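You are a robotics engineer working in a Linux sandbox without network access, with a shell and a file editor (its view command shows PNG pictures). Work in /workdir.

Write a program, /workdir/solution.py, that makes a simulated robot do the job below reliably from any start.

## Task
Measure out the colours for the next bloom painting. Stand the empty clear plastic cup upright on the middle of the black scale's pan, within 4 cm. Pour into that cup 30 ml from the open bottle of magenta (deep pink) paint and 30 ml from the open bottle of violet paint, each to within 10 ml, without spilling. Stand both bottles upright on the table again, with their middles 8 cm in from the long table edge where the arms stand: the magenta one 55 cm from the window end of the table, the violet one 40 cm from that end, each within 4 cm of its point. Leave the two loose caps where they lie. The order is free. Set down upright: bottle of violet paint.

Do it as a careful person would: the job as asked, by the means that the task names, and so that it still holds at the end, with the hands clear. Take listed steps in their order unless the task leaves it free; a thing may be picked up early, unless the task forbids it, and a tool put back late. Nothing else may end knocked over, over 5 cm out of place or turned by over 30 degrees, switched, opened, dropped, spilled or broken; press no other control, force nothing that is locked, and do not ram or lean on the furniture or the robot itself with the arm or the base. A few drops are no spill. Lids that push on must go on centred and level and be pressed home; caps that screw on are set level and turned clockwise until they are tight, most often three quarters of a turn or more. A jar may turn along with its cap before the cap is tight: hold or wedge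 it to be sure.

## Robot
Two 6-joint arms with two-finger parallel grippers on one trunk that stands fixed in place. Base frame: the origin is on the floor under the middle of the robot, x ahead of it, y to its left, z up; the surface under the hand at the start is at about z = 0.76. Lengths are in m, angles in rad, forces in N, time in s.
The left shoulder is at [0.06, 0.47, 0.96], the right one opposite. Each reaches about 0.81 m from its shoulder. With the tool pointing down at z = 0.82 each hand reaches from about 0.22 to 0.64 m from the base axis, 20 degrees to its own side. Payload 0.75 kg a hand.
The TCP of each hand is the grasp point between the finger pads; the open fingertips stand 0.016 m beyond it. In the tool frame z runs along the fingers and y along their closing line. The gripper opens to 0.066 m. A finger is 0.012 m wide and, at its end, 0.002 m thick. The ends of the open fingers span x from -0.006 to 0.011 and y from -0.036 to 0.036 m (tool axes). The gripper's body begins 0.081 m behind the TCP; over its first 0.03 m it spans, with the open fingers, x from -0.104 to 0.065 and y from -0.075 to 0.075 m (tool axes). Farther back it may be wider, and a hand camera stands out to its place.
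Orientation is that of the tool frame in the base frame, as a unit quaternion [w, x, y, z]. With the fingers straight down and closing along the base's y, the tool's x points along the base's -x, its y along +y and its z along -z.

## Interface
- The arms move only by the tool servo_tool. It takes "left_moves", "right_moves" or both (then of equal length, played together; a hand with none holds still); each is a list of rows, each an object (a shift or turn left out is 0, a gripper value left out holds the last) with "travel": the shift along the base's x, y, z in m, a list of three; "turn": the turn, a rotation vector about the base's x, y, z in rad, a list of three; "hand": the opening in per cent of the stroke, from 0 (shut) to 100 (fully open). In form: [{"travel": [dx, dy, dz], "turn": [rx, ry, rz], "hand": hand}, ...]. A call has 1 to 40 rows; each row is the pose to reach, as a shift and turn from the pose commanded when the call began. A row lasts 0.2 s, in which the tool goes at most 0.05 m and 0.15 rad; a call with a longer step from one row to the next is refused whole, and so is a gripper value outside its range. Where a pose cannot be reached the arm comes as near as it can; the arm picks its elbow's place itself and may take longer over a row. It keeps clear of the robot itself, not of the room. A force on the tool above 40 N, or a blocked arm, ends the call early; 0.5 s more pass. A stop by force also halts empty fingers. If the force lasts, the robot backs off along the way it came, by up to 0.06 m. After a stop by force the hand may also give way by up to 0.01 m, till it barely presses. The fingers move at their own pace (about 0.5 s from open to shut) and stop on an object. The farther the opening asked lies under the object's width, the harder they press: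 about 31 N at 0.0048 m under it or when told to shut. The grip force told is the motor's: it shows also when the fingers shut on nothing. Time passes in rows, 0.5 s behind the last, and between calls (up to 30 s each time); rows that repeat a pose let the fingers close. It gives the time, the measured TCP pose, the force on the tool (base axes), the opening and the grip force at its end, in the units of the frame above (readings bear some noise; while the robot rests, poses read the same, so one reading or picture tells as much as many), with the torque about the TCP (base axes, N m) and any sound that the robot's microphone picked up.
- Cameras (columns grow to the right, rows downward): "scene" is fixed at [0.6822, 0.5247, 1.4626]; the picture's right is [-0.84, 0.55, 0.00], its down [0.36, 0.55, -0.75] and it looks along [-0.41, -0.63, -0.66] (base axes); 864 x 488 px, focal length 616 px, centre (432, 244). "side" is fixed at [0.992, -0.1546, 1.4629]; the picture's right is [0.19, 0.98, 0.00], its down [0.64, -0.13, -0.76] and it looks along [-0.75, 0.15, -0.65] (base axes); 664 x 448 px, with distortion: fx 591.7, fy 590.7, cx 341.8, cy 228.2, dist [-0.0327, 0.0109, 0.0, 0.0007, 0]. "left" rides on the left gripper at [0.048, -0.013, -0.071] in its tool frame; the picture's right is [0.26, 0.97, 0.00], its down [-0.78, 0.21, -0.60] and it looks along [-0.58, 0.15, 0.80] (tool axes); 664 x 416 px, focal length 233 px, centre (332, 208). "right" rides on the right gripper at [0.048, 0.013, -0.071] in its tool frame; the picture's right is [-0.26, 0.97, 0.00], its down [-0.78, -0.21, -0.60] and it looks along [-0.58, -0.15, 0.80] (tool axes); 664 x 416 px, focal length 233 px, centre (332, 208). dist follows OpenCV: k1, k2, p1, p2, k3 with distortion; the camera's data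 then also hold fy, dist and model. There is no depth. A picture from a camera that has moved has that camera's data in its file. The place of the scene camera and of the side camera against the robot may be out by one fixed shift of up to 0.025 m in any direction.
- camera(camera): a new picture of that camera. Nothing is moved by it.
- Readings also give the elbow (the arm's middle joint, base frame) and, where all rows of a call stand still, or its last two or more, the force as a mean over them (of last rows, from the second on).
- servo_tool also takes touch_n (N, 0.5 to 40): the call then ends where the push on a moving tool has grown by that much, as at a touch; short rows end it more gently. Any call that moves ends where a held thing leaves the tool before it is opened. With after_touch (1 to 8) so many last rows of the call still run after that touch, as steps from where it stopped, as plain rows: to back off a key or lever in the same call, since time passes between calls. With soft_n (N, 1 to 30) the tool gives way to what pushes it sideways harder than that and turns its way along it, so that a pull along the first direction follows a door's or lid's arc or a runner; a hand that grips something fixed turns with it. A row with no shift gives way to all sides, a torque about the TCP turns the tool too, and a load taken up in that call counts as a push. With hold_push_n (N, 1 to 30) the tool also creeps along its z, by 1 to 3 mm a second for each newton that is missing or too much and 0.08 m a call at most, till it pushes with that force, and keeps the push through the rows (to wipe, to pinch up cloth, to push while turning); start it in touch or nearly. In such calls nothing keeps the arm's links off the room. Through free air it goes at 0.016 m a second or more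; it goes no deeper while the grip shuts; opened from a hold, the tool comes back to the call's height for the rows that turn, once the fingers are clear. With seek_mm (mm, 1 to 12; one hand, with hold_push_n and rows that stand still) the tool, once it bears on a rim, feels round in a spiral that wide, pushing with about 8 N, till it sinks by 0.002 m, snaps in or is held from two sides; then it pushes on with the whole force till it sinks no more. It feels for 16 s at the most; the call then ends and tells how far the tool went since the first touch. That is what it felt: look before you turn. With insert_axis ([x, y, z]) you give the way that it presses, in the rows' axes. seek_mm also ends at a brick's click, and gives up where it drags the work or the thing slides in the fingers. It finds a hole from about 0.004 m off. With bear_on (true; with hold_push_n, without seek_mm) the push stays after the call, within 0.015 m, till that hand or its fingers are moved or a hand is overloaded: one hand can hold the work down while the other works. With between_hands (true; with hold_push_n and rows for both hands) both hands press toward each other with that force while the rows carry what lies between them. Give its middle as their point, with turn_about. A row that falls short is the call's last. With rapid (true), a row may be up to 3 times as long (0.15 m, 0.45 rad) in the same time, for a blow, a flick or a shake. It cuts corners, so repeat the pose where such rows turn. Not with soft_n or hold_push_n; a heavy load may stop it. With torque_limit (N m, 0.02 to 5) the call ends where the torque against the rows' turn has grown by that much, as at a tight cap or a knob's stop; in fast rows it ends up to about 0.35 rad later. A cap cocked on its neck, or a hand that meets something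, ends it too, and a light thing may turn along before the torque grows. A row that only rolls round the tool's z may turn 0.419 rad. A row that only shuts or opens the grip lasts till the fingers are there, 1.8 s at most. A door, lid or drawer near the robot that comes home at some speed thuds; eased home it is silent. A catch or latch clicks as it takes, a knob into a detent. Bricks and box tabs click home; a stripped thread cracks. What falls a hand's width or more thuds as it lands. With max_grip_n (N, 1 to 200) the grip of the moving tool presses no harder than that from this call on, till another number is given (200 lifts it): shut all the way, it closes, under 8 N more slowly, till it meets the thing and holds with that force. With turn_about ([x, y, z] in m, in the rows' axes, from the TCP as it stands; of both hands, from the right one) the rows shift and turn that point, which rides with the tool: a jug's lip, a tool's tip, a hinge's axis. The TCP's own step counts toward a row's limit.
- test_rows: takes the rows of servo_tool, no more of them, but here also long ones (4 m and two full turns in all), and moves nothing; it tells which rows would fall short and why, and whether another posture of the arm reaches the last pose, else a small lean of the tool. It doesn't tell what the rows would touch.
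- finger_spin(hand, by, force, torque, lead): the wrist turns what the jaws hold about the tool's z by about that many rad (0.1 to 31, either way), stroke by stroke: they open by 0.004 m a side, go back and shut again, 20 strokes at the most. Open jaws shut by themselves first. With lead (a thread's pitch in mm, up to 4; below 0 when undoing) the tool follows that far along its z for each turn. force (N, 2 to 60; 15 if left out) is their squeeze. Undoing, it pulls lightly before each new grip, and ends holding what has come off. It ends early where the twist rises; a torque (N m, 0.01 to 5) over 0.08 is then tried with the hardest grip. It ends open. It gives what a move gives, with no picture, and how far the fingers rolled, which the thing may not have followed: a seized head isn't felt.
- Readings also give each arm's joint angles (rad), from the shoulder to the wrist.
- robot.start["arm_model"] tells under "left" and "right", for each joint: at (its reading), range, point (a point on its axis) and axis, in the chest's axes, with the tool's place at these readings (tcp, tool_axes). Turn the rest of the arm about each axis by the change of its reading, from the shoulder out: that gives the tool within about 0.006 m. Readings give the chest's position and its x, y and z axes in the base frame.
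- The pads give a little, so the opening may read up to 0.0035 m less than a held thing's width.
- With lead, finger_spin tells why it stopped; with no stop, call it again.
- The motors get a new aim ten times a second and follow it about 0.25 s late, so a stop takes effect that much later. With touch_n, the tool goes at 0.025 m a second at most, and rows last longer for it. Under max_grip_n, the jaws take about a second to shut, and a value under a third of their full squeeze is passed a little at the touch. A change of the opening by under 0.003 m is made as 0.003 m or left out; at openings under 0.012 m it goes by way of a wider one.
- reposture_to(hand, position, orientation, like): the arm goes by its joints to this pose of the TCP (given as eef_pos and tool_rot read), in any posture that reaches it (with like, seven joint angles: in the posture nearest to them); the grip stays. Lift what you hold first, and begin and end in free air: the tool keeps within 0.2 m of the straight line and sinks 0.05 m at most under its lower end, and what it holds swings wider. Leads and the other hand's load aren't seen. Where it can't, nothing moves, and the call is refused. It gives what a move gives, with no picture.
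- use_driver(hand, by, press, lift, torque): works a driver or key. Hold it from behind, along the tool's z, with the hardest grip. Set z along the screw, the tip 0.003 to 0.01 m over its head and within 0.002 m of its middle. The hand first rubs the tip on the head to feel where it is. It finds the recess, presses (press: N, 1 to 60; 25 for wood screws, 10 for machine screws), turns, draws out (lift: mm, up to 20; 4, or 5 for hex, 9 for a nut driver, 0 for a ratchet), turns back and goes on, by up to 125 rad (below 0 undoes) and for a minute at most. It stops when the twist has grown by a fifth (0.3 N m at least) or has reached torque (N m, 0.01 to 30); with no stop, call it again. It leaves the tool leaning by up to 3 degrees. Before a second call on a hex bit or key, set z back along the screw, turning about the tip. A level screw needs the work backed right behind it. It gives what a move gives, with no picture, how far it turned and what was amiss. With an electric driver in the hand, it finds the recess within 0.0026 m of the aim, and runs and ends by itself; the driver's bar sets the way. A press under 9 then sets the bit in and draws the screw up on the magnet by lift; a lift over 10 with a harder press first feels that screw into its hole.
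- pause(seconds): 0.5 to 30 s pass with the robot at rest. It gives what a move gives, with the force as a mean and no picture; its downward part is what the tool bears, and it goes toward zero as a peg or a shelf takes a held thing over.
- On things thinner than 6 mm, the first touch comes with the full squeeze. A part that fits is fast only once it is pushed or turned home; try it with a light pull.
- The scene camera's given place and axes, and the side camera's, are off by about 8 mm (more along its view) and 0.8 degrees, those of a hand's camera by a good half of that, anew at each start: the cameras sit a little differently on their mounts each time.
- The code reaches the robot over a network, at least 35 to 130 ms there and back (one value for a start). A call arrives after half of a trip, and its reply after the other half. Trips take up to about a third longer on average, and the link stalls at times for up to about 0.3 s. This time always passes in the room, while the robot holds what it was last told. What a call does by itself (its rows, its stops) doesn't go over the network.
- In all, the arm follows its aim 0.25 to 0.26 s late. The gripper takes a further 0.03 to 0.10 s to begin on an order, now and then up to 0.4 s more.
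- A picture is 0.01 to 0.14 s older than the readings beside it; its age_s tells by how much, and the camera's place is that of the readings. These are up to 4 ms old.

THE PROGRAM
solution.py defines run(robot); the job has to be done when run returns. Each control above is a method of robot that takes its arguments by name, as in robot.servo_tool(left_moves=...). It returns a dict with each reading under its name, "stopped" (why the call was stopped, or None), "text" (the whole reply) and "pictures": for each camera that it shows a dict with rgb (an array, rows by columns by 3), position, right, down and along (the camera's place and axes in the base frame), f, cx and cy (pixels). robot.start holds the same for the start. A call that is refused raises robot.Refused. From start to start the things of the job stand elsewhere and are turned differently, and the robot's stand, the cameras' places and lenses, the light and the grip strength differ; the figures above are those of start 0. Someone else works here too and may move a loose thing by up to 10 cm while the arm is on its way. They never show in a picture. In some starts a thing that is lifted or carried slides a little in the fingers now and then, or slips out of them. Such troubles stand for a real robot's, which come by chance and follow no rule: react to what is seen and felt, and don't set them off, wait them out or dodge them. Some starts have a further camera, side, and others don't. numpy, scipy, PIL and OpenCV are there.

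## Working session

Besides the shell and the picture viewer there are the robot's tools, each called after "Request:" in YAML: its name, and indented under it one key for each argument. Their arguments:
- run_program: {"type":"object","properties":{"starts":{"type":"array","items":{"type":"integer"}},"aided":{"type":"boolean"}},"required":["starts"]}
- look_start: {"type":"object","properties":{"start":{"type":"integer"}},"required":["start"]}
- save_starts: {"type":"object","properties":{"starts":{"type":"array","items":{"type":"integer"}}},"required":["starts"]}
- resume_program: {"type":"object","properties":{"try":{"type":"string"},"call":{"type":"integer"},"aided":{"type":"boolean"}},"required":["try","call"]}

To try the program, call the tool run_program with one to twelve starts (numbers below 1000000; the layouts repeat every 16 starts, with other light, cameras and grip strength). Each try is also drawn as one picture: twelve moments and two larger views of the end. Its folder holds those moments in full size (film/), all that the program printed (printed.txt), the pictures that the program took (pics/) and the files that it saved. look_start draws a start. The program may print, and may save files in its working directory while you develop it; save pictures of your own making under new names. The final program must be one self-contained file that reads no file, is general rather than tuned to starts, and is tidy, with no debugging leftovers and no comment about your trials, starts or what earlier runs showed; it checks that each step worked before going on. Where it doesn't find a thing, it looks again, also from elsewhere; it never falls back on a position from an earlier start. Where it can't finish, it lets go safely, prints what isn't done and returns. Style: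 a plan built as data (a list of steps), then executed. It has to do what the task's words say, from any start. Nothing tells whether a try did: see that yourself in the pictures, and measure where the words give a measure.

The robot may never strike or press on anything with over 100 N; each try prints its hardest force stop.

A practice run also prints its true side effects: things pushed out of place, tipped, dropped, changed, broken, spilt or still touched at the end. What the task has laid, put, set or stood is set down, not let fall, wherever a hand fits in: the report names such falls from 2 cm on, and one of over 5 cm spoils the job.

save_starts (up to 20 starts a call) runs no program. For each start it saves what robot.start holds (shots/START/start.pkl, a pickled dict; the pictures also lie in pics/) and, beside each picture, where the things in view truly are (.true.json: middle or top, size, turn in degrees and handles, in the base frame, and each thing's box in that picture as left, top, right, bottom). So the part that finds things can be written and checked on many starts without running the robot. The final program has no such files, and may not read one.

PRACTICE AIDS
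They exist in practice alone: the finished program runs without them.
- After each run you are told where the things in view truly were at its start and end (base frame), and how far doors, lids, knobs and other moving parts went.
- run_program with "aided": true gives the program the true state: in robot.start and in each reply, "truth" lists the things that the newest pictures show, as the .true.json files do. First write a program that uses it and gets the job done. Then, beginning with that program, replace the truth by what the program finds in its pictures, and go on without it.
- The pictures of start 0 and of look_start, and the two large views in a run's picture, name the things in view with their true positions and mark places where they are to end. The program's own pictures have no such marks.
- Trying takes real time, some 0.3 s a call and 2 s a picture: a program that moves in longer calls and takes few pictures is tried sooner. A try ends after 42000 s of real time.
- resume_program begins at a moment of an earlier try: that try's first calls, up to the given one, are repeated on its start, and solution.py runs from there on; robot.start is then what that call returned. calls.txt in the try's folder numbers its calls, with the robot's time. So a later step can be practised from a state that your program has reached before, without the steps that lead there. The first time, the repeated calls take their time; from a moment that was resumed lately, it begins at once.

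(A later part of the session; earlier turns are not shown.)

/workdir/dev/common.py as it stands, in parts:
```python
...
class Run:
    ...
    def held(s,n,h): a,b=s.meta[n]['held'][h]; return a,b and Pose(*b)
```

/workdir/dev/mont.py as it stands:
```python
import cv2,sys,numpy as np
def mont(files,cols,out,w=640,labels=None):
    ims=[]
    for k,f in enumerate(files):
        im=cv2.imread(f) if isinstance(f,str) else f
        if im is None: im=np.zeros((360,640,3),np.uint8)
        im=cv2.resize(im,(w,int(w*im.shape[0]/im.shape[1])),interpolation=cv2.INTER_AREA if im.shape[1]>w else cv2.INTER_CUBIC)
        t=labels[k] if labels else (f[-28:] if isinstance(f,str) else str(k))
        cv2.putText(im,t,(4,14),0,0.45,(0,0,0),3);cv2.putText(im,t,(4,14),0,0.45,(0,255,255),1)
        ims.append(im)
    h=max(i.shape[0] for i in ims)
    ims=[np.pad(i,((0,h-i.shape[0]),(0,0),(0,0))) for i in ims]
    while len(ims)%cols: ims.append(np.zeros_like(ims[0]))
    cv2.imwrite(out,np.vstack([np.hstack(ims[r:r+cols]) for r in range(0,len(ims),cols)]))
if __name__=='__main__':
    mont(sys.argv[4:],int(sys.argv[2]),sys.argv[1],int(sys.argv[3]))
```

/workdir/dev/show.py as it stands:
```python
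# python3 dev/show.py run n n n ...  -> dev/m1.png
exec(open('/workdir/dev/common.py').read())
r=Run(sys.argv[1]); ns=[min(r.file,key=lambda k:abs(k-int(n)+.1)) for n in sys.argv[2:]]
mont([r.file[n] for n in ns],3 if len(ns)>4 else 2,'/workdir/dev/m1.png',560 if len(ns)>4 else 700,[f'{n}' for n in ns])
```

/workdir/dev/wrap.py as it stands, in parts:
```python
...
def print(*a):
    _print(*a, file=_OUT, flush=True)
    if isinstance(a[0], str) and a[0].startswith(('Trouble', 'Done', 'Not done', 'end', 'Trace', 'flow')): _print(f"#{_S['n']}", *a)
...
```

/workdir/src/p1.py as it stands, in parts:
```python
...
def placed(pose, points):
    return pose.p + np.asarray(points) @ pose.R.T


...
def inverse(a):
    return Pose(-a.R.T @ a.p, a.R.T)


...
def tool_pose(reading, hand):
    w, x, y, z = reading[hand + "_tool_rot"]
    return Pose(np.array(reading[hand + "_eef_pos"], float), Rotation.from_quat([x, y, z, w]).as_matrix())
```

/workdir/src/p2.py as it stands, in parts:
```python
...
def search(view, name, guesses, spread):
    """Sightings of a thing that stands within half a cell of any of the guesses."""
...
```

Request:
run_program:
  starts: [11,12,13,14,15,21,37,48,51,54,69,85]
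  aided: true

```text
start 11: the program ran to its end; ended at 243 s after 355 calls; force stops 0; side effects: none; picture: runs/015_start11/film.png
truly, at the start (base frame, m): mixing cup middle [0.525, 0.343, 0.796], turned 1.0 degrees; paint scale pan top [0.428, 0.114, 0.778], turned -90.0 degrees; bottle of magenta paint middle [0.386, 0.324, 0.834], turned 101.0 degrees; front of the table top [0.39, -0.17, 0.76], turned -90.0 degrees; bottle of violet paint middle [0.444, -0.192, 0.834], turned -162.0 degrees; paint scale tare button middle [0.324, 0.059, 0.779], slid to -0.0 (shut 0.0, open 0.002); paint scale middle [0.41, 0.114, 0.769], turned -90.0 degrees; spirit level middle [0.535, -0.266, 0.786], turned -90.0 degrees; lid middle [0.35, -0.35, 0.769], turned -90.0 degrees; sponge middle [0.66, -0.21, 0.776]; lid middle [0.35, 0.4, 0.769], turned -90.0 degrees
truly, at the end (base frame, m): mixing cup middle [0.434, 0.109, 0.814], turned -44.0 degrees; paint scale pan top [0.428, 0.114, 0.778], turned -90.0 degrees; bottle of magenta paint middle [0.342, -0.097, 0.834], turned 58.0 degrees; front of the table top [0.39, -0.17, 0.76], turned -90.0 degrees; bottle of violet paint middle [0.339, -0.239, 0.834], turned 151.0 degrees; paint scale tare button middle [0.324, 0.059, 0.779], slid to -0.0 (shut 0.0, open 0.002); paint scale middle [0.41, 0.114, 0.769], turned -90.0 degrees; lid middle [0.35, -0.35, 0.769], turned -90.0 degrees; lid middle [0.35, 0.4, 0.769], turned -90.0 degrees; spirit level middle [0.535, -0.266, 0.786], turned -90.0 degrees
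truly, parts that move: paint scale tare button slides from 0 (shut) to 2 (open) mm: -0 at the start, -0 to -0 on the way, -0 at the end; paint tray turns from 0 (shut) to 360 (open) degrees: 0 at the start, 0 to 0 on the way, 0 at the end; medium pump slides from 0 (shut) to 13 (open) mm: -0 at the start, -0 to -0 on the way, -0 at the end; dial turns from 0 (shut) to 355 (open) degrees: 0 at the start, 0 to 0 on the way, 0 at the end; blower switch slides from 0 (shut) to 14 (open) mm: 0 at the start, 0 to 0 on the way, 0 at the end
#355 Done: 34 g of violet, 34 g of magenta in the cup.
#355 end #355 t=243 cpu=20

start 12: the program ran to its end; ended at 260 s after 432 calls; force stops 0; side effects: none; picture: runs/015_start12/film.png
truly, at the start (base frame, m): mixing cup middle [0.484, 0.293, 0.796], turned 99.0 degrees; paint scale pan top [0.463, 0.07, 0.778], turned -90.0 degrees; bottle of magenta paint middle [0.379, 0.228, 0.834], turned -146.0 degrees; front of the table top [0.39, -0.17, 0.76], turned -90.0 degrees; bottle of violet paint middle [0.443, -0.103, 0.834], turned 66.0 degrees; paint scale tare button middle [0.359, 0.015, 0.779], slid to -0.0 (shut 0.0, open 0.002); paint scale middle [0.445, 0.07, 0.769], turned -90.0 degrees; lid middle [0.35, 0.4, 0.769], turned -90.0 degrees; lid middle [0.35, -0.35, 0.769], turned -90.0 degrees; spirit level middle [0.57, -0.31, 0.786], turned -90.0 degrees; sponge middle [0.66, -0.21, 0.776]
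truly, at the end (base frame, m): mixing cup middle [0.458, 0.083, 0.814], turned 86.0 degrees; paint scale pan top [0.463, 0.07, 0.778], turned -90.0 degrees; bottle of magenta paint middle [0.336, -0.097, 0.834], turned -167.0 degrees; front of the table top [0.39, -0.17, 0.76], turned -90.0 degrees; bottle of violet paint middle [0.334, -0.236, 0.834], turned 81.0 degrees; lid middle [0.35, 0.4, 0.769], turned -90.0 degrees; lid middle [0.35, -0.35, 0.769], turned -90.0 degrees; spirit level middle [0.57, -0.31, 0.786], turned -90.0 degrees; paint scale middle [0.445, 0.07, 0.769], turned -90.0 degrees
truly, parts that move: paint scale tare button slides from 0 (shut) to 2 (open) mm: -0 at the start, -0 to -0 on the way, -0 at the end; paint tray turns from 0 (shut) to 360 (open) degrees: 0 at the start, 0 to 0 on the way, 0 at the end; dial turns from 0 (shut) to 355 (open) degrees: 0 at the start, 0 to 0 on the way, 0 at the end; medium pump slides from 0 (shut) to 13 (open) mm: -0 at the start, -0 to -0 on the way, -0 at the end; gas knob of the torch turns from 0 (shut) to 90 (open) degrees: 0 at the start, 0 to 0 on the way, 0 at the end; igniter of the torch slides from 0 (shut) to 4 (open) mm: -0 at the start, -0 to -0 on the way, -0 at the end
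#18 Trouble: the cup is not where it was.
#432 Done: 35 g of violet, 33 g of magenta in the cup.
#432 end #432 t=260 cpu=23

start 13: the program ran to its end; ended at 243 s after 378 calls; force stops 0; side effects: none; picture: runs/015_start13/film.png
truly, at the start (base frame, m): mixing cup middle [0.458, 0.366, 0.796], turned -82.0 degrees; paint scale pan top [0.386, 0.07, 0.778], turned -90.0 degrees; bottle of magenta paint middle [0.338, 0.257, 0.834], turned -94.0 degrees; front of the table top [0.39, -0.17, 0.76], turned -90.0 degrees; bottle of violet paint middle [0.384, -0.167, 0.834], turned -37.0 degrees; paint scale tare button middle [0.282, 0.015, 0.779], slid to -0.0 (shut 0.0, open 0.002); paint scale middle [0.368, 0.07, 0.769], turned -90.0 degrees; lid middle [0.35, 0.4, 0.769], turned -90.0 degrees; lid middle [0.35, -0.35, 0.769], turned -90.0 degrees; spirit level middle [0.493, -0.31, 0.786], turned -90.0 degrees
truly, at the end (base frame, m): mixing cup middle [0.393, 0.066, 0.814], turned -140.0 degrees; paint scale pan top [0.386, 0.07, 0.778], turned -90.0 degrees; bottle of magenta paint middle [0.336, -0.089, 0.834], turned -175.0 degrees; front of the table top [0.39, -0.17, 0.76], turned -90.0 degrees; bottle of violet paint middle [0.329, -0.229, 0.834], turned -36.0 degrees; lid middle [0.35, -0.35, 0.769], turned -90.0 degrees; paint scale middle [0.368, 0.07, 0.769], turned -90.0 degrees; paint scale tare button middle [0.282, 0.015, 0.779], slid to -0.0 (shut 0.0, open 0.002); lid middle [0.35, 0.4, 0.769], turned -90.0 degrees; spirit level middle [0.493, -0.31, 0.786], turned -90.0 degrees
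truly, parts that move: paint scale tare button slides from 0 (shut) to 2 (open) mm: -0 at the start, -0 to -0 on the way, -0 at the end; paint tray turns from 0 (shut) to 360 (open) degrees: 0 at the start, 0 to 0 on the way, 0 at the end; dial turns from 0 (shut) to 355 (open) degrees: 0 at the start, 0 to 0 on the way, 0 at the end; medium pump slides from 0 (shut) to 13 (open) mm: -0 at the start, -0 to -0 on the way, -0 at the end; blower switch slides from 0 (shut) to 14 (open) mm: 0 at the start, 0 to 0 on the way, 0 at the end
#378 Done: 34 g of violet, 33 g of magenta in the cup.
#378 end #378 t=242 cpu=20

start 14: the program ran to its end; ended at 215 s after 358 calls; force stops 0; side effects: none; picture: runs/015_start14/film.png
truly, at the start (base frame, m): mixing cup middle [0.487, 0.401, 0.796], turned -36.0 degrees; paint scale pan top [0.428, 0.103, 0.778], turned -90.0 degrees; bottle of magenta paint middle [0.482, 0.271, 0.834], turned -119.0 degrees; front of the table top [0.39, -0.17, 0.76], turned -90.0 degrees; bottle of violet paint middle [0.397, -0.176, 0.834], turned 68.0 degrees; paint scale tare button middle [0.324, 0.048, 0.779], slid to -0.0 (shut 0.0, open 0.002); paint scale middle [0.41, 0.103, 0.769], turned -90.0 degrees; lid middle [0.35, 0.4, 0.769], turned -90.0 degrees; lid middle [0.35, -0.35, 0.769], turned -90.0 degrees; spirit level middle [0.535, -0.277, 0.786], turned -90.0 degrees
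truly, at the end (base frame, m): mixing cup middle [0.425, 0.109, 0.814], turned -81.0 degrees; paint scale pan top [0.428, 0.103, 0.778], turned -90.0 degrees; bottle of magenta paint middle [0.333, -0.089, 0.834], turned -149.0 degrees; front of the table top [0.39, -0.17, 0.76], turned -90.0 degrees; bottle of violet paint middle [0.338, -0.236, 0.834], turned 83.0 degrees; paint scale tare button middle [0.324, 0.048, 0.779], slid to -0.0 (shut 0.0, open 0.002); paint scale middle [0.41, 0.103, 0.769], turned -90.0 degrees; lid middle [0.35, -0.35, 0.769], turned -90.0 degrees; lid middle [0.35, 0.4, 0.769], turned -90.0 degrees; spirit level middle [0.535, -0.277, 0.786], turned -90.0 degrees
truly, parts that move: paint scale tare button slides from 0 (shut) to 2 (open) mm: -0 at the start, -0 to -0 on the way, -0 at the end; paint tray turns from 0 (shut) to 360 (open) degrees: 0 at the start, 0 to 0 on the way, 0 at the end; dial turns from 0 (shut) to 355 (open) degrees: 0 at the start, 0 to 0 on the way, 0 at the end; medium pump slides from 0 (shut) to 13 (open) mm: -0 at the start, -0 to -0 on the way, -0 at the end; blower switch slides from 0 (shut) to 14 (open) mm: 0 at the start, 0 to 0 on the way, 0 at the end
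#358 Done: 36 g of violet, 37 g of magenta in the cup.
#358 end #358 t=214 cpu=19

start 15: the program ran to its end; ended at 264 s after 406 calls; force stops 0; side effects: none; picture: runs/015_start15/film.png
truly, at the start (base frame, m): mixing cup middle [0.471, 0.309, 0.796], turned 33.0 degrees; paint scale pan top [0.428, 0.038, 0.778], turned -90.0 degrees; bottle of magenta paint middle [0.367, 0.274, 0.834], turned -71.0 degrees; front of the table top [0.39, -0.17, 0.76], turned -90.0 degrees; bottle of violet paint middle [0.366, -0.165, 0.834], turned 174.0 degrees; paint scale tare button middle [0.324, -0.017, 0.779], slid to -0.0 (shut 0.0, open 0.002); paint scale middle [0.41, 0.038, 0.769], turned -90.0 degrees; lid middle [0.35, 0.4, 0.769], turned -90.0 degrees; lid middle [0.35, -0.35, 0.769], turned -90.0 degrees
truly, at the end (base frame, m): mixing cup middle [0.433, 0.04, 0.814], turned 2.0 degrees; paint scale pan top [0.428, 0.038, 0.778], turned -90.0 degrees; bottle of magenta paint middle [0.337, -0.101, 0.834], turned -118.0 degrees; front of the table top [0.39, -0.17, 0.76], turned -90.0 degrees; bottle of violet paint middle [0.336, -0.238, 0.834], turned -176.0 degrees; lid middle [0.35, -0.35, 0.769], turned -90.0 degrees; lid middle [0.35, 0.4, 0.769], turned -90.0 degrees; paint scale tare button middle [0.324, -0.017, 0.779], slid to -0.0 (shut 0.0, open 0.002); paint scale middle [0.41, 0.038, 0.769], turned -90.0 degrees; spirit level middle [0.535, -0.342, 0.786], turned -90.0 degrees
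truly, parts that move: paint scale tare button slides from 0 (shut) to 2 (open) mm: -0 at the start, -0 to -0 on the way, -0 at the end; paint tray turns from 0 (shut) to 360 (open) degrees: 0 at the start, 0 to 0 on the way, 0 at the end; dial turns from 0 (shut) to 355 (open) degrees: 0 at the start, 0 to 0 on the way, 0 at the end; medium pump slides from 0 (shut) to 13 (open) mm: -0 at the start, -0 to -0 on the way, -0 at the end; blower switch slides from 0 (shut) to 14 (open) mm: 0 at the start, 0 to 0 on the way, 0 at the end; gas knob of the torch turns from 0 (shut) to 90 (open) degrees: 0 at the start, 0 to 0 on the way, 0 at the end; igniter of the torch slides from 0 (shut) to 4 (open) mm: -0 at the start, -0 to -0 on the way, -0 at the end
#406 Done: 34 g of violet, 33 g of magenta in the cup.
#406 end #406 t=263 cpu=21

start 21: the program ran to its end; ended at 229 s after 410 calls; force stops 0; side effects: none; picture: runs/015_start21/film.png
truly, at the start (base frame, m): mixing cup middle [0.502, 0.252, 0.796], turned -78.0 degrees; paint scale pan top [0.466, 0.07, 0.778], turned -90.0 degrees; bottle of magenta paint middle [0.285, 0.171, 0.834], turned 112.0 degrees; front of the table top [0.39, -0.17, 0.76], turned -90.0 degrees; bottle of violet paint middle [0.425, -0.163, 0.834], turned 55.0 degrees; paint scale tare button middle [0.362, 0.015, 0.779], slid to -0.0 (shut 0.0, open 0.002); paint scale middle [0.448, 0.07, 0.769], turned -90.0 degrees; lid middle [0.35, 0.4, 0.769], turned -90.0 degrees; lid middle [0.35, -0.35, 0.769], turned -90.0 degrees
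truly, at the end (base frame, m): mixing cup middle [0.467, 0.071, 0.814], turned -92.0 degrees; paint scale pan top [0.466, 0.07, 0.778], turned -90.0 degrees; bottle of magenta paint middle [0.327, -0.091, 0.834], turned 104.0 degrees; front of the table top [0.39, -0.17, 0.76], turned -90.0 degrees; bottle of violet paint middle [0.334, -0.229, 0.834], turned 62.0 degrees; lid middle [0.35, -0.35, 0.769], turned -90.0 degrees; lid middle [0.35, 0.4, 0.769], turned -90.0 degrees; spirit level middle [0.573, -0.31, 0.786], turned -90.0 degrees; paint scale middle [0.448, 0.07, 0.769], turned -90.0 degrees; paint scale tare button middle [0.362, 0.015, 0.779], slid to -0.0 (shut 0.0, open 0.002)
truly, parts that move: paint scale tare button slides from 0 (shut) to 2 (open) mm: -0 at the start, -0 to -0 on the way, -0 at the end; paint tray turns from 0 (shut) to 360 (open) degrees: 0 at the start, 0 to 0 on the way, 0 at the end; dial turns from 0 (shut) to 355 (open) degrees: 0 at the start, 0 to 0 on the way, 0 at the end; medium pump slides from 0 (shut) to 13 (open) mm: -0 at the start, -0 to -0 on the way, -0 at the end; blower switch slides from 0 (shut) to 14 (open) mm: 0 at the start, 0 to 0 on the way, 0 at the end; gas knob of the torch turns from 0 (shut) to 90 (open) degrees: 0 at the start, 0 to 0 on the way, 0 at the end; igniter of the torch slides from 0 (shut) to 4 (open) mm: -0 at the start, -0 to -0 on the way, -0 at the end
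#19 Trouble: the cup is not where it was.
#410 Done: 35 g of violet, 38 g of magenta in the cup.
#410 end #410 t=229 cpu=22

start 37: the program ran to its end; ended at 232 s after 417 calls; force stops 0; side effects: none; picture: runs/015_start37/film.png
truly, at the start (base frame, m): mixing cup middle [0.502, 0.252, 0.796], turned -78.0 degrees; paint scale pan top [0.466, 0.07, 0.778], turned -90.0 degrees; bottle of magenta paint middle [0.285, 0.171, 0.834], turned 112.0 degrees; front of the table top [0.39, -0.17, 0.76], turned -90.0 degrees; bottle of violet paint middle [0.425, -0.163, 0.834], turned 56.0 degrees; paint scale tare button middle [0.362, 0.015, 0.779], slid to -0.0 (shut 0.0, open 0.002); paint scale middle [0.448, 0.07, 0.769], turned -90.0 degrees; lid middle [0.35, -0.35, 0.769], turned -90.0 degrees; spirit level middle [0.573, -0.31, 0.786], turned -90.0 degrees; lid middle [0.35, 0.4, 0.769], turned -90.0 degrees; sponge middle [0.66, -0.21, 0.776]
truly, at the end (base frame, m): mixing cup middle [0.461, 0.069, 0.814], turned -104.0 degrees; paint scale pan top [0.466, 0.07, 0.778], turned -90.0 degrees; bottle of magenta paint middle [0.336, -0.086, 0.834], turned 109.0 degrees; front of the table top [0.39, -0.17, 0.76], turned -90.0 degrees; bottle of violet paint middle [0.333, -0.229, 0.834], turned 75.0 degrees; lid middle [0.35, -0.35, 0.769], turned -90.0 degrees; lid middle [0.35, 0.4, 0.769], turned -90.0 degrees; spirit level middle [0.573, -0.31, 0.786], turned -90.0 degrees; paint scale middle [0.448, 0.07, 0.769], turned -90.0 degrees; paint scale tare button middle [0.362, 0.015, 0.779], slid to -0.0 (shut 0.0, open 0.002)
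truly, parts that move: paint scale tare button slides from 0 (shut) to 2 (open) mm: -0 at the start, -0 to -0 on the way, -0 at the end; paint tray turns from 0 (shut) to 360 (open) degrees: 0 at the start, 0 to 0 on the way, 0 at the end; dial turns from 0 (shut) to 355 (open) degrees: 0 at the start, 0 to 0 on the way, 0 at the end; medium pump slides from 0 (shut) to 13 (open) mm: -0 at the start, -0 to -0 on the way, -0 at the end; blower switch slides from 0 (shut) to 14 (open) mm: 0 at the start, 0 to 0 on the way, 0 at the end; gas knob of the torch turns from 0 (shut) to 90 (open) degrees: 0 at the start, 0 to 0 on the way, 0 at the end
#18 Trouble: the cup is not where it was.
#417 Done: 35 g of violet, 37 g of magenta in the cup.
#417 end #417 t=232 cpu=22

start 48: the program ran to its end; ended at 248 s after 434 calls; force stops 0; side effects: none; picture: runs/015_start48/film.png
truly, at the start (base frame, m): mixing cup middle [0.525, 0.169, 0.796], turned 78.0 degrees; paint scale pan top [0.37, 0.07, 0.778], turned -90.0 degrees; bottle of magenta paint middle [0.292, 0.25, 0.834], turned -90.0 degrees; front of the table top [0.39, -0.17, 0.76], turned -90.0 degrees; bottle of violet paint middle [0.381, -0.213, 0.834], turned -14.0 degrees; paint scale middle [0.352, 0.07, 0.769], turned -90.0 degrees; paint scale tare button middle [0.266, 0.015, 0.779], slid to -0.0 (shut 0.0, open 0.002); lid middle [0.35, -0.35, 0.769], turned -90.0 degrees; spirit level middle [0.477, -0.31, 0.786], turned -90.0 degrees; lid middle [0.35, 0.4, 0.769], turned -90.0 degrees; sponge middle [0.66, -0.21, 0.776]
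truly, at the end (base frame, m): mixing cup middle [0.369, 0.069, 0.814], turned 57.0 degrees; paint scale pan top [0.37, 0.07, 0.778], turned -90.0 degrees; bottle of magenta paint middle [0.339, -0.088, 0.834], turned -53.0 degrees; front of the table top [0.39, -0.17, 0.76], turned -90.0 degrees; bottle of violet paint middle [0.337, -0.234, 0.834], turned 0.0 degrees; paint scale middle [0.352, 0.07, 0.769], turned -90.0 degrees; lid middle [0.35, -0.35, 0.769], turned -90.0 degrees; paint scale tare button middle [0.266, 0.015, 0.779], slid to -0.0 (shut 0.0, open 0.002); lid middle [0.35, 0.4, 0.769], turned -90.0 degrees; spirit level middle [0.477, -0.31, 0.786], turned -90.0 degrees
truly, parts that move: paint scale tare button slides from 0 (shut) to 2 (open) mm: -0 at the start, -0 to -0 on the way, -0 at the end; dial turns from 0 (shut) to 355 (open) degrees: 0 at the start, 0 to 0 on the way, 0 at the end; medium pump slides from 0 (shut) to 13 (open) mm: -0 at the start, -0 to -0 on the way, -0 at the end
#434 Done: 35 g of violet, 33 g of magenta in the cup.
#434 end #434 t=247 cpu=20

start 51: the program ran to its end; ended at 265 s after 398 calls; force stops 0; side effects: none; picture: runs/015_start51/film.png
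truly, at the start (base frame, m): mixing cup middle [0.416, 0.318, 0.796], turned 83.0 degrees; paint scale pan top [0.428, 0.103, 0.778], turned -90.0 degrees; bottle of magenta paint middle [0.296, 0.318, 0.834], turned -73.0 degrees; front of the table top [0.39, -0.17, 0.76], turned -90.0 degrees; bottle of violet paint middle [0.415, -0.127, 0.834], turned 161.0 degrees; paint scale tare button middle [0.324, 0.048, 0.779], slid to -0.0 (shut 0.0, open 0.002); paint scale middle [0.41, 0.103, 0.769], turned -90.0 degrees; spirit level middle [0.535, -0.277, 0.786], turned -90.0 degrees; lid middle [0.35, -0.35, 0.769], turned -90.0 degrees; lid middle [0.35, 0.4, 0.769], turned -90.0 degrees; sponge middle [0.66, -0.21, 0.776]
truly, at the end (base frame, m): mixing cup middle [0.422, 0.101, 0.814], turned 43.0 degrees; paint scale pan top [0.428, 0.103, 0.778], turned -90.0 degrees; bottle of magenta paint middle [0.323, -0.093, 0.834], turned -88.0 degrees; front of the table top [0.39, -0.17, 0.76], turned -90.0 degrees; bottle of violet paint middle [0.336, -0.244, 0.834], turned 176.0 degrees; lid middle [0.35, -0.35, 0.769], turned -90.0 degrees; lid middle [0.35, 0.4, 0.769], turned -90.0 degrees; spirit level middle [0.535, -0.277, 0.786], turned -90.0 degrees; paint scale middle [0.41, 0.103, 0.769], turned -90.0 degrees; paint scale tare button middle [0.324, 0.048, 0.779], slid to -0.0 (shut 0.0, open 0.002)
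truly, parts that move: paint scale tare button slides from 0 (shut) to 2 (open) mm: -0 at the start, -0 to -0 on the way, -0 at the end; paint tray turns from 0 (shut) to 360 (open) degrees: 0 at the start, 0 to 0 on the way, 0 at the end; medium pump slides from 0 (shut) to 13 (open) mm: -0 at the start, -0 to -0 on the way, -0 at the end; dial turns from 0 (shut) to 355 (open) degrees: 0 at the start, 0 to 0 on the way, 0 at the end; blower switch slides from 0 (shut) to 14 (open) mm: 0 at the start, 0 to 0 on the way, 0 at the end
#19 Trouble: the cup is not where it was.
#398 Done: 35 g of violet, 33 g of magenta in the cup.
#398 end #398 t=264 cpu=21

start 54: the program ran to its end; ended at 262 s after 390 calls; force stops 0; side effects: none; picture: runs/015_start54/film.png
truly, at the start (base frame, m): mixing cup middle [0.411, 0.298, 0.796], turned -91.0 degrees; paint scale pan top [0.428, 0.101, 0.778], turned -90.0 degrees; bottle of magenta paint middle [0.302, 0.279, 0.834], turned -96.0 degrees; front of the table top [0.39, -0.17, 0.76], turned -90.0 degrees; bottle of violet paint middle [0.468, -0.217, 0.834], turned -86.0 degrees; paint scale middle [0.41, 0.101, 0.769], turned -90.0 degrees; paint scale tare button middle [0.324, 0.046, 0.779], slid to -0.0 (shut 0.0, open 0.002); lid middle [0.35, 0.4, 0.769], turned -90.0 degrees; lid middle [0.35, -0.35, 0.769], turned -90.0 degrees; spirit level middle [0.535, -0.279, 0.786], turned -90.0 degrees
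truly, at the end (base frame, m): mixing cup middle [0.428, 0.099, 0.814], turned -103.0 degrees; paint scale pan top [0.428, 0.101, 0.778], turned -90.0 degrees; bottle of magenta paint middle [0.336, -0.086, 0.834], turned -109.0 degrees; front of the table top [0.39, -0.17, 0.76], turned -90.0 degrees; bottle of violet paint middle [0.336, -0.231, 0.834], turned -56.0 degrees; lid middle [0.35, 0.4, 0.769], turned -90.0 degrees; lid middle [0.35, -0.35, 0.769], turned -90.0 degrees; spirit level middle [0.535, -0.279, 0.786], turned -90.0 degrees; paint scale middle [0.41, 0.101, 0.769], turned -90.0 degrees; paint scale tare button middle [0.324, 0.046, 0.779], slid to -0.0 (shut 0.0, open 0.002)
truly, parts that move: paint scale tare button slides from 0 (shut) to 2 (open) mm: -0 at the start, -0 to -0 on the way, -0 at the end; paint tray turns from 0 (shut) to 360 (open) degrees: 0 at the start, 0 to 0 on the way, 0 at the end; medium pump slides from 0 (shut) to 13 (open) mm: -0 at the start, -0 to -0 on the way, -0 at the end; dial turns from 0 (shut) to 355 (open) degrees: 0 at the start, 0 to 0 on the way, 0 at the end; blower switch slides from 0 (shut) to 14 (open) mm: 0 at the start, 0 to 0 on the way, 0 at the end; gas knob of the torch turns from 0 (shut) to 90 (open) degrees: 0 at the start, 0 to 0 on the way, 0 at the end
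#19 Trouble: the cup is not where it was.
#390 Done: 34 g of violet, 34 g of magenta in the cup.
#390 end #390 t=261 cpu=21

start 69: the program ran to its end; ended at 263 s after 401 calls; force stops 0; side effects: none; picture: runs/015_start69/film.png
truly, at the start (base frame, m): mixing cup middle [0.502, 0.252, 0.796], turned -78.0 degrees; paint scale pan top [0.466, 0.07, 0.778], turned -90.0 degrees; bottle of magenta paint middle [0.285, 0.171, 0.834], turned 112.0 degrees; front of the table top [0.39, -0.17, 0.76], turned -90.0 degrees; bottle of violet paint middle [0.425, -0.163, 0.834], turned 56.0 degrees; paint scale tare button middle [0.362, 0.015, 0.779], slid to -0.0 (shut 0.0, open 0.002); paint scale middle [0.448, 0.07, 0.769], turned -90.0 degrees; lid middle [0.35, 0.4, 0.769], turned -90.0 degrees; lid middle [0.35, -0.35, 0.769], turned -90.0 degrees
truly, at the end (base frame, m): mixing cup middle [0.468, 0.07, 0.814], turned -112.0 degrees; paint scale pan top [0.466, 0.07, 0.778], turned -90.0 degrees; bottle of magenta paint middle [0.338, -0.091, 0.834], turned 93.0 degrees; front of the table top [0.39, -0.17, 0.76], turned -90.0 degrees; bottle of violet paint middle [0.335, -0.232, 0.834], turned 75.0 degrees; lid middle [0.35, -0.35, 0.769], turned -90.0 degrees; lid middle [0.35, 0.4, 0.769], turned -90.0 degrees; spirit level middle [0.573, -0.31, 0.786], turned -90.0 degrees; paint scale middle [0.448, 0.07, 0.769], turned -90.0 degrees; paint scale tare button middle [0.362, 0.015, 0.779], slid to -0.0 (shut 0.0, open 0.002)
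truly, parts that move: paint scale tare button slides from 0 (shut) to 2 (open) mm: -0 at the start, -0 to -0 on the way, -0 at the end; paint tray turns from 0 (shut) to 360 (open) degrees: 0 at the start, 0 to 0 on the way, 0 at the end; dial turns from 0 (shut) to 355 (open) degrees: 0 at the start, 0 to 0 on the way, 0 at the end; medium pump slides from 0 (shut) to 13 (open) mm: -0 at the start, -0 to -0 on the way, -0 at the end; blower switch slides from 0 (shut) to 14 (open) mm: 0 at the start, 0 to 0 on the way, 0 at the end; gas knob of the torch turns from 0 (shut) to 90 (open) degrees: 0 at the start, 0 to 0 on the way, 0 at the end; igniter of the torch slides from 0 (shut) to 4 (open) mm: -0 at the start, -0 to -0 on the way, -0 at the end
#68 Trouble: the right arm stopped short: stopped in row 8 (right hand): the held thing left the tool; the commanded pose is now the measured one.
#401 Done: 35 g of violet, 34 g of magenta in the cup.
#401 end #401 t=262 cpu=21

start 85: the program ran to its end; ended at 289 s after 475 calls; force stops 0; side effects: none; picture: runs/015_start85/film.png
truly, at the start (base frame, m): mixing cup middle [0.502, 0.252, 0.796], turned -78.0 degrees; paint scale pan top [0.466, 0.07, 0.778], turned -90.0 degrees; bottle of magenta paint middle [0.285, 0.171, 0.834], turned 112.0 degrees; front of the table top [0.39, -0.17, 0.76], turned -90.0 degrees; bottle of violet paint middle [0.425, -0.163, 0.834], turned 56.0 degrees; paint scale tare button middle [0.362, 0.015, 0.779], slid to -0.0 (shut 0.0, open 0.002); paint scale middle [0.448, 0.07, 0.769], turned -90.0 degrees; lid middle [0.35, 0.4, 0.769], turned -90.0 degrees; lid middle [0.35, -0.35, 0.769], turned -90.0 degrees
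truly, at the end (base frame, m): mixing cup middle [0.464, 0.072, 0.814], turned -87.0 degrees; paint scale pan top [0.466, 0.07, 0.778], turned -90.0 degrees; bottle of magenta paint middle [0.33, -0.083, 0.834], turned 94.0 degrees; front of the table top [0.39, -0.17, 0.76], turned -90.0 degrees; bottle of violet paint middle [0.336, -0.227, 0.834], turned 70.0 degrees; lid middle [0.35, -0.35, 0.769], turned -90.0 degrees; lid middle [0.35, 0.4, 0.769], turned -90.0 degrees; spirit level middle [0.573, -0.31, 0.786], turned -90.0 degrees; paint scale middle [0.448, 0.07, 0.769], turned -90.0 degrees; paint scale tare button middle [0.362, 0.015, 0.779], slid to -0.0 (shut 0.0, open 0.002)
truly, parts that move: paint scale tare button slides from 0 (shut) to 2 (open) mm: -0 at the start, -0 to -0 on the way, -0 at the end; paint tray turns from 0 (shut) to 360 (open) degrees: 0 at the start, 0 to 0 on the way, 0 at the end; dial turns from 0 (shut) to 355 (open) degrees: 0 at the start, 0 to 0 on the way, 0 at the end; medium pump slides from 0 (shut) to 13 (open) mm: -0 at the start, -0 to -0 on the way, -0 at the end; blower switch slides from 0 (shut) to 14 (open) mm: 0 at the start, 0 to 0 on the way, 0 at the end; gas knob of the torch turns from 0 (shut) to 90 (open) degrees: 0 at the start, 0 to 0 on the way, 0 at the end
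#273 Trouble: cannot see the bottle over the cup on the pan.
#475 Done: 34 g of violet, 34 g of magenta in the cup.
#475 end #475 t=289 cpu=25
```

```bash
cd /workdir; echo == 69; sed -n '/pick violet/,/pour violet/p' runs/015_start69/dev.txt | cut -c1-170 | grep -v "reach miss" | head -30; echo == 85; sed -n '/pour magenta/,/Done/p' runs/015_start85/dev.txt | cut -c1-170 | grep -v "reach miss" | head -24; for s in 12 21 37 51 54; do echo == $s; grep -B3 -A3 Trouble runs/015_start$s/dev.txt | grep -v "reach miss"| cut -c1-150; done
```

```text
== 69
#49 t=48 pick violet
  #53 loc scale err[-1  1  0] t0/0; violet err[ 0 -4  0] t0/0; magenta err[-3  2  0] t0/0; cup err[-1  0  0] t0/0 
  #59 ahead right violet (array([ 57, -19, 127]), 'violet err[16 -9  3] t4/0')
  #61 ahead right violet (array([ 67,   1, 100]), 'violet err[ 14 -11   2] t3/0')
  #63 ahead right violet (array([64,  2, 77]), 'violet err[ 14 -10   2] t3/0')
  #65 fingers violet 0.66 [1 2 0] 0 open 0.066 [0.76, 0.908] 0
  #67 fingers violet 0.49 [0 0 2] -3 open 0.0499 [0.76, 0.908] 0
   !! 68 servo_tool time_s: 70.1
left_eef_pos: [0.2781, 0.2124, 1.1021]
left_tool_rot: [0.02, 0.001, 1.0, 0.0]
left_force: [0.6, 1.7, 0.0]
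left_moment: [0.02, 0.15, -0.04]
left_opening: 0.066
left_grip_force: 0.1
left_joint angles: [0.887, -0.082, 0.0, 1.525, -0.03, 1.672, 0.88]
left_elbow: [0.0819, 0.443, 1.2643]
righ
Trouble: the right arm stopped short: stopped in row 8 (right hand): the held thing left the tool; the commanded pose is now the measured one.
#73 t=77 survey None
  #82 loc scale err[-1  0  0] t0/0; magenta err[-3  2  0] t0/0; violet err[-1 -4  0] t0/0; cup err[1 0 0] t0/0 
#82 t=86 pick violet
  #86 loc scale err[-1  0  0] t0/0; violet err[-1 -4  0] t0/0; magenta err[-4  1  0] t0/0; cup err[1 0 0] t0/0 
  #90 ahead right violet (array([ 54, -20, 126]), 'violet err[16 -9  4] t3/0')
  #92 ahead right violet (array([ 63,   0, 101]), 'violet err[ 14 -10   2] t3/0')
  #94 ahead right violet (array([64,  2, 77]), 'violet err[ 13 -10   1] t3/0')
  #96 fingers violet 0.65 [0 2 0] 0 open 0.066 [0.76, 0.908] 0
  #98 fingers violet 0.54 [ 2  0 -2] 0 open 0.0494 [0.76, 0.908] 0
  #100 fingers violet 0.48 [-1  0  1] -1 open 0.0491 [0.851, 0.999] 0
#100 t=104 pour violet
== 85
#254 t=156 pour magenta
  #257 loc scale err[0 9 0] t0/0; violet err[-1  2  0] t0/0; cup err[0 8 0] t0/0 
  #261 loc scale err[0 8 0] t0/0; violet err[0 2 0] t0/0; cup err[0 8 0] t0/0 
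  #262 fingers magenta 0.65 [0 0 0] 0 open 0.0495 [0.854, 1.002] 1
  #264 fingers magenta 0.49 [1 0 0] 0 open 0.0495 [0.869, 1.021] 45
  #267 loc scale err[0 9 0] t0/0; cup err[1 8 0] t0/0; magenta err[3 6 1] t45/45 
  #269 fingers magenta 0.54 [0 0 0] 0 open 0.0495 [0.848, 0.966] 67
  #272 loc scale err[1 8 0] t0/0; magenta err[3 5 1] t66/67 UNSEEN ['cup']
Trouble: cannot see the bottle over the cup on the pan.
#275 t=175 place magenta
  #278 loc scale err[ 0 10  0] t0/0; violet err[-1  2  0] t0/0; cup err[ 2 10  0] t0/0 
  #281 fingers magenta 0.66 [0 0 0] 0 open 0.0495 [0.855, 1.005] 2
  #284 loc scale err[-1 10  0] t0/0; magenta err[7 3 8] t2/2 
  #286 fingers magenta 0.60 [0 0 0] 0 open 0.0495 [0.782, 0.931] 1
  #289 loc scale err[-1 11  0] t0/0; magenta err[3 5 7] t0/1 
  #294 touched 0.029 ([0.76, 0.908], 0)
#297 t=196 survey None
  #304 loc scale err[-1  9  0] t0/0; magenta err[-1  5  0] t0/0; violet err[-1  2  0] t0/0; cup err[0 7 0] t0/0 
#304 t=203 pick magenta
  #308 loc scale err[-1  8  0] t0/0; violet err[-1  2  0] t0/0; magenta err[-1  4  0] t0/0; cup err[0 7 0] t0/0 
  #312 ahead left magenta (array([ 66,   3, 136]), 'magenta err[ 0 -6 -8] t2/0')
  #314 ahead left magenta (array([63, -1, 99]), 'magenta err[ 0 -4 -6] t3/0')
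  #316 ahead left magenta (array([61, -1, 81]), 'magenta err[ 1 -5 -6] t1/0')
  #318 fingers magenta 0.62 [-1  0  0] 0 open 0.066 [0.76, 0.908] 0
== 12
  #16 ahead left cup (array([ -4, -30, 176]), 'cup err[  9   0 -17] t1/0')
  #18 ahead left cup None
Trouble: the cup is not where it was.
#23 t=25 survey None
  #29 loc scale err[5 1 0] t0/0; magenta err[4 4 0] t0/0; violet err[ 7 -2  0] t0/0; cup err[ 7  5 -1] t0/0 
#29 t=30 pick cup
== 21
  #17 ahead left cup (array([ -2,  29, 170]), 'cup err[  5   3 -11] t2/0')
  #19 ahead left cup None
Trouble: the cup is not where it was.
#24 t=25 survey None
  #30 loc scale err[1 0 0] t0/0; magenta err[-1  0  0] t0/0; violet err[ 2 -2  0] t0/0; cup err[0 2 0] t0/0 
#30 t=30 pick cup
== 37
  #16 ahead left cup (array([ -4,  27, 168]), 'cup err[  5   5 -10] t2/0')
  #18 ahead left cup None
Trouble: the cup is not where it was.
#23 t=23 survey None
  #29 loc scale err[1 3 0] t0/0; magenta err[-2  4  0] t0/0; violet err[1 0 0] t0/0; cup err[ 2  6 -1] t0/0 
#29 t=28 pick cup
== 51
  #17 ahead left cup (array([  3, -21, 160]), 'cup err[ 2  3 -4] t5/0')
  #19 ahead left cup None
Trouble: the cup is not where it was.
#24 t=27 survey None
  #30 loc scale err[ 6 -1  0] t0/0; magenta err[6 3 0] t0/0; violet err[10 -7  0] t0/0; cup err[8 3 0] t0/0 
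#30 t=31 pick cup
== 54
  #17 ahead left cup (array([-13, -20, 165]), 'cup err[ 10  -5 -11] t2/0')
  #19 ahead left cup None
Trouble: the cup is not where it was.
#24 t=27 survey None
  #30 loc scale err[-1 -9  0] t0/0; magenta err[-2 -7  0] t0/0; violet err[-1 -7  0] t0/0; cup err[ 0 -7 -1] t0/0 
#30 t=31 pick cup
```

```bash
cd /workdir; cat > dev/ev.py <<'E'
# true events in aided runs: jumps of standing things, in-hand slides
exec(open('/workdir/dev/common.py').read())
N={'cup': 'mixing cup', 'scale': 'paint scale', 'violet': 'bottle of violet paint', 'magenta': 'bottle of magenta paint'}
for k in sys.argv[1:]:
    r=Run(k); last={}; out=[]; held={}; rel={}; rd=None
    for n in sorted(r.reply):
        rep=r.reply[n]
        if 'left_opening' in rep: rd=rep
        if n in r.meta: held={a:h for h,(a,b) in r.meta[n]['held'].items() if a}
        if n not in r.meta: continue
        for t in rep.get('truth') or []:
            for nm,full in N.items():
                if t['name']!=full: continue
                c=np.array(t['centre'])
                if nm in held and rd:
                    q=placed(inverse(tool_pose(rd,held[nm])),c)
                    if nm in rel and np.linalg.norm(q-rel[nm])>0.012: out.append(f'#{n} {nm} inhand {((q-rel[nm])*1e3).round().astype(int)}')
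                    rel[nm]=q; last.pop(nm,None)
                else:
                    rel.pop(nm,None)
                    if nm in last and np.linalg.norm(c-last[nm])>0.004: out.append(f'#{n} {nm} MOVED {((c-last[nm])*1e3).round().astype(int)}')
                    last[nm]=c
    print(k,'; '.join(out))
E
OMP_NUM_THREADS=1 python3 dev/ev.py 15:{11,12,13,14,15,21,37,48,51,54,69,85} 12:{1,2,4,7,8,9} | cut -c1-420
```

```text
15:11 #80 violet inhand [16 -7  4]; #331 magenta inhand [  4 -13   3]
15:12 #18 cup MOVED [ -2 -58   0]
15:13 #65 violet inhand [26 -2 15]; #161 violet inhand [15 -1  1]
15:14 
15:15 #82 violet inhand [16  4 -5]; #87 violet inhand [10 12  0]; #211 violet inhand [-10 -12  -1]; #216 violet inhand [-19  -2   2]
15:21 #19 cup MOVED [-49 -19   0]
15:37 #18 cup MOVED [-7 98  0]; #209 violet inhand [17  0 -4]
15:48 
15:51 #19 cup MOVED [45 48  0]
15:54 #19 cup MOVED [ 51 -51   0]; #96 violet inhand [-14  -3   4]; #101 violet inhand [ -8 -10  -2]; #183 violet inhand [ 8 13  1]; #188 violet inhand [18  2 -1]; #234 magenta inhand [ 15 -11  -3]; #362 magenta inhand [-3 12  0]; #367 magenta inhand [-19  11   1]
15:69 
15:85 
12:1 #233 magenta inhand [12  1 -8]; #238 magenta inhand [11 -7  1]; #370 magenta inhand [-24   2   3]
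12:2 
12:4 #185 magenta inhand [21  0 19]
12:7 #68 violet inhand [ -4 -12  -4]
12:8 #68 violet inhand [-13 -26  -8]; #179 violet inhand [ 8 12 -2]; #333 magenta inhand [  8 -14   1]
12:9 
```

```bash
cd /workdir; cat > dev/an6.py <<'E'
exec(open('/workdir/dev/common.py').read())
r=Run('15:69')
for n in range(64,75):
    p=r.reply[n]; 
    if 'right_eef_pos' in p: print(n,p['time_s'],p['right_eef_pos'],p['right_opening'],p['right_grip_force'],p['right_force'],[(t['centre'],t['tilt']) for t in p.get('truth') or [] if 'violet' in t['name']],{k:v for k,v in p.items() if 'sound' in k or 'hear' in k})
E
OMP_NUM_THREADS=1 python3 dev/an6.py; grep -h "fingers" runs/015_start13/dev.txt | cut -c1-100 | sed -n 6,16p;  for f in runs/01[245]_*/dev.txt; do grep -H fingers $f | python3 -c "
import sys,re
for l in sys.stdin:
    m=re.search(r'fingers (\w+) ([\d.-]+) \[(.*?)\] (-?\d+) open ([\d.]+)',l); v=[int(x) for x in m[3].split()]
    if m[1]!='cup' and float(m[5])<.06 and (max(map(abs,v))>4 or abs(int(m[4]))>4 or float(m[2])<.22) or m[1]=='cup' and (float(m[2])<.45 or max(map(abs,v))>8): print(l[5:].strip()[:110])
"; done
```

```text
64 65.7 [0.4387, -0.1731, 0.8335] 0.066 0.1 [-8.7, -6.8, 5.4] [([0.425, -0.163, 0.834], 0)] {}
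66 67.4 [0.4396, -0.1721, 0.8329] 0.0499 31.1 [-6.4, -3.5, 2.8] [([0.428, -0.164, 0.834], 0)] {}
68 70.1 [0.4393, -0.1703, 0.9174] 0.0234 30.7 [-1.2, -0.7, -1.3] [([0.434, -0.152, 0.837], 0)] {}
69 71.2 [0.4393, -0.1704, 0.9173] 0.0234 31.1 [-0.1, 0.5, -1.5] [([0.434, -0.152, 0.837], 0)] {}
70 72.3 [0.4392, -0.1704, 0.9171] 0.0234 30.8 [-0.4, -0.8, -0.5] [([0.434, -0.152, 0.837], 0)] {}
71 73.7 [0.4393, -0.1701, 0.9177] 0.066 0.1 [2.1, 1.6, 2.6] [([0.434, -0.153, 0.834], 0)] {}
72 75.7 [0.4109, -0.2136, 0.9586] 0.066 0.0 [11.7, 8.1, -4.5] [([0.434, -0.153, 0.834], 0)] {}
73 77.1 [0.4103, -0.2134, 0.9653] 0.066 0.0 [8.6, 2.1, -5.1] [([0.434, -0.153, 0.834], 0)] {}
74 79.1 [0.4101, -0.2133, 0.9654] 0.066 0.0 [9.4, 2.0, -5.7] [([0.434, -0.153, 0.834], 0)] {}
  #61 fingers violet 0.55 [0 2 0] 0 open 0.0661 [0.76, 0.908] 0
  #63 fingers violet 0.51 [0 0 0] 0 open 0.0496 [0.76, 0.908] 0
  #65 fingers violet 0.26 [13  0  9] 3 open 0.0496 [0.821, 0.97] 1
  #73 fingers violet 0.48 [13  0  4] 0 open 0.0496 [0.823, 0.972] 1
  #75 fingers violet 0.49 [5 0 2] -2 open 0.0496 [0.834, 0.986] 44
  #80 fingers violet 0.57 [0 0 0] 0 open 0.0496 [0.837, 0.953] 64
  #161 fingers violet 0.52 [7 0 3] 0 open 0.0496 [0.838, 0.988] 2
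  #166 fingers violet 0.57 [1 0 0] -3 open 0.0496 [0.786, 0.935] 1
  #193 fingers magenta 0.36 [-1 -2 -1] 0 open 0.0658 [0.76, 0.908] 0
  #195 fingers magenta 0.30 [-1  0  1] 0 open 0.0496 [0.76, 0.909] 1
  #197 fingers magenta 0.33 [0 0 2] 0 open 0.0496 [0.845, 0.996] 3
012_start1/dev.txt:  #221 fingers magenta 0.24 [ 7  0 -2] 0 open 0.0502 [0.76, 0.908] 0
012_start1/dev.txt:  #233 fingers magenta 0.19 [ 4  0 -2] 0 open 0.0497 [0.879, 1.036] 43
012_start2/dev.txt:  #161 fingers violet 0.51 [5 0 2] 0 open 0.0496 [0.847, 0.998] 3
012_start4/dev.txt:  #185 fingers magenta 0.33 [12  0 12] 3 open 0.0499 [0.824, 0.972] 0
012_start4/dev.txt:  #193 fingers magenta 0.58 [9 0 6] 0 open 0.0499 [0.825, 0.974] 1
012_start7/dev.txt:  #21 fingers cup 0.58 [  2   0 -10] 0 open 0.0026 [0.759, 0.833] 1
012_start7/dev.txt:  #239 fingers magenta 0.31 [ 6  0 -2] -1 open 0.0502 [0.843, 0.967] 66
012_start9/dev.txt:  #192 fingers magenta 0.25 [-3  0  5] 4 open 0.0502 [0.76, 0.908] 0
014_start10/dev.txt:  #79 fingers violet 0.42 [0 0 9] 1 open 0.0483 [0.863, 1.007] 48
014_start10/dev.txt:  #84 fingers violet 0.50 [  2   0 -10] 0 open 0.0483 [0.855, 0.962] 66
014_start10/dev.txt:  #197 fingers violet 0.42 [-2  0 -5] 0 open 0.0474 [0.848, 1.0] 3
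014_start10/dev.txt:  #245 fingers magenta 0.19 [1 0 0] 0 open 0.0494 [0.853, 1.0] 45
014_start10/dev.txt:  #250 fingers magenta 0.17 [ 4  0 -3] 0 open 0.0484 [0.85, 0.971] 65
014_start10/dev.txt:  #390 fingers magenta 0.21 [-2  0 -1] 2 open 0.0483 [0.787, 0.935] 1
015_start11/dev.txt:  #211 fingers magenta 0.21 [0 0 3] -2 open 0.0495 [0.76, 0.908] 0
015_start11/dev.txt:  #223 fingers magenta 0.18 [0 0 1] -2 open 0.0495 [0.876, 1.026] 43
015_start13/dev.txt:  #25 fingers cup 0.34 [ 10   0 -11] 0 open 0.0028 [0.756, 0.842] 9
015_start13/dev.txt:  #27 fingers cup 0.38 [ 8  0 -3] 0 open 0.0025 [0.843, 0.926] 7
015_start13/dev.txt:  #32 fingers cup 0.47 [12  0 -6] 7 open 0.0025 [0.848, 0.931] 8
015_start13/dev.txt:  #37 fingers cup 0.40 [-2  0  0] 5 open 0.0025 [0.788, 0.862] 2
015_start13/dev.txt:  #65 fingers violet 0.26 [13  0  9] 3 open 0.0496 [0.821, 0.97] 1
015_start13/dev.txt:  #73 fingers violet 0.48 [13  0  4] 0 open 0.0496 [0.823, 0.972] 1
015_start13/dev.txt:  #75 fingers violet 0.49 [5 0 2] -2 open 0.0496 [0.834, 0.986] 44
015_start13/dev.txt:  #161 fingers violet 0.52 [7 0 3] 0 open 0.0496 [0.838, 0.988] 2
015_start13/dev.txt:  #207 fingers magenta 0.15 [-2  0  1] 1 open 0.0496 [0.85, 1.008] 43
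015_start13/dev.txt:  #212 fingers magenta 0.18 [4 0 3] 0 open 0.0496 [0.839, 0.967] 64
015_start13/dev.txt:  #355 fingers magenta 0.14 [3 0 9] 2 open 0.0496 [0.836, 0.989] 6
015_start13/dev.txt:  #360 fingers magenta 0.11 [5 0 4] 2 open 0.0496 [0.789, 0.938] 1
015_start15/dev.txt:  #216 fingers violet 0.56 [-5  0  0] 0 open 0.049 [0.859, 1.011] 4
015_start15/dev.txt:  #264 fingers magenta 0.18 [0 0 0] 0 open 0.0498 [0.857, 1.008] 43
015_start15/dev.txt:  #383 fingers magenta 0.17 [0 0 0] 0 open 0.0498 [0.85, 1.0] 2
015_start15/dev.txt:  #388 fingers magenta 0.14 [1 0 0] 0 open 0.0498 [0.788, 0.936] 0
015_start21/dev.txt:  #44 fingers cup 0.73 [ 0  0 -9] 0 open 0.0034 [0.76, 0.832] 0
015_start21/dev.txt:  #86 fingers violet 0.33 [-5  0 13] 0 open 0.0469 [0.76, 0.908] 0
015_start37/dev.txt:  #96 fingers violet 0.38 [-8  0  4] -1 open 0.0496 [0.861, 1.009] 43
015_start37/dev.txt:  #209 fingers violet 0.34 [17  0 -8] 1 open 0.048 [0.838, 0.993] 6
015_start37/dev.txt:  #214 fingers violet 0.42 [7 0 4] 1 open 0.048 [0.78, 0.929] 1
015_start51/dev.txt:  #211 fingers violet 0.81 [-5  0  0] 0 open 0.0478 [0.85, 1.002] 3
015_start69/dev.txt:  #231 fingers violet 0.39 [7 0 0] 4 open 0.0478 [0.844, 1.0] 8
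```

```bash
cd /workdir; OMP_NUM_THREADS=1 python3 dev/show.py 15:85 265 266 267 270 271 272
```

```text
(no output)
```

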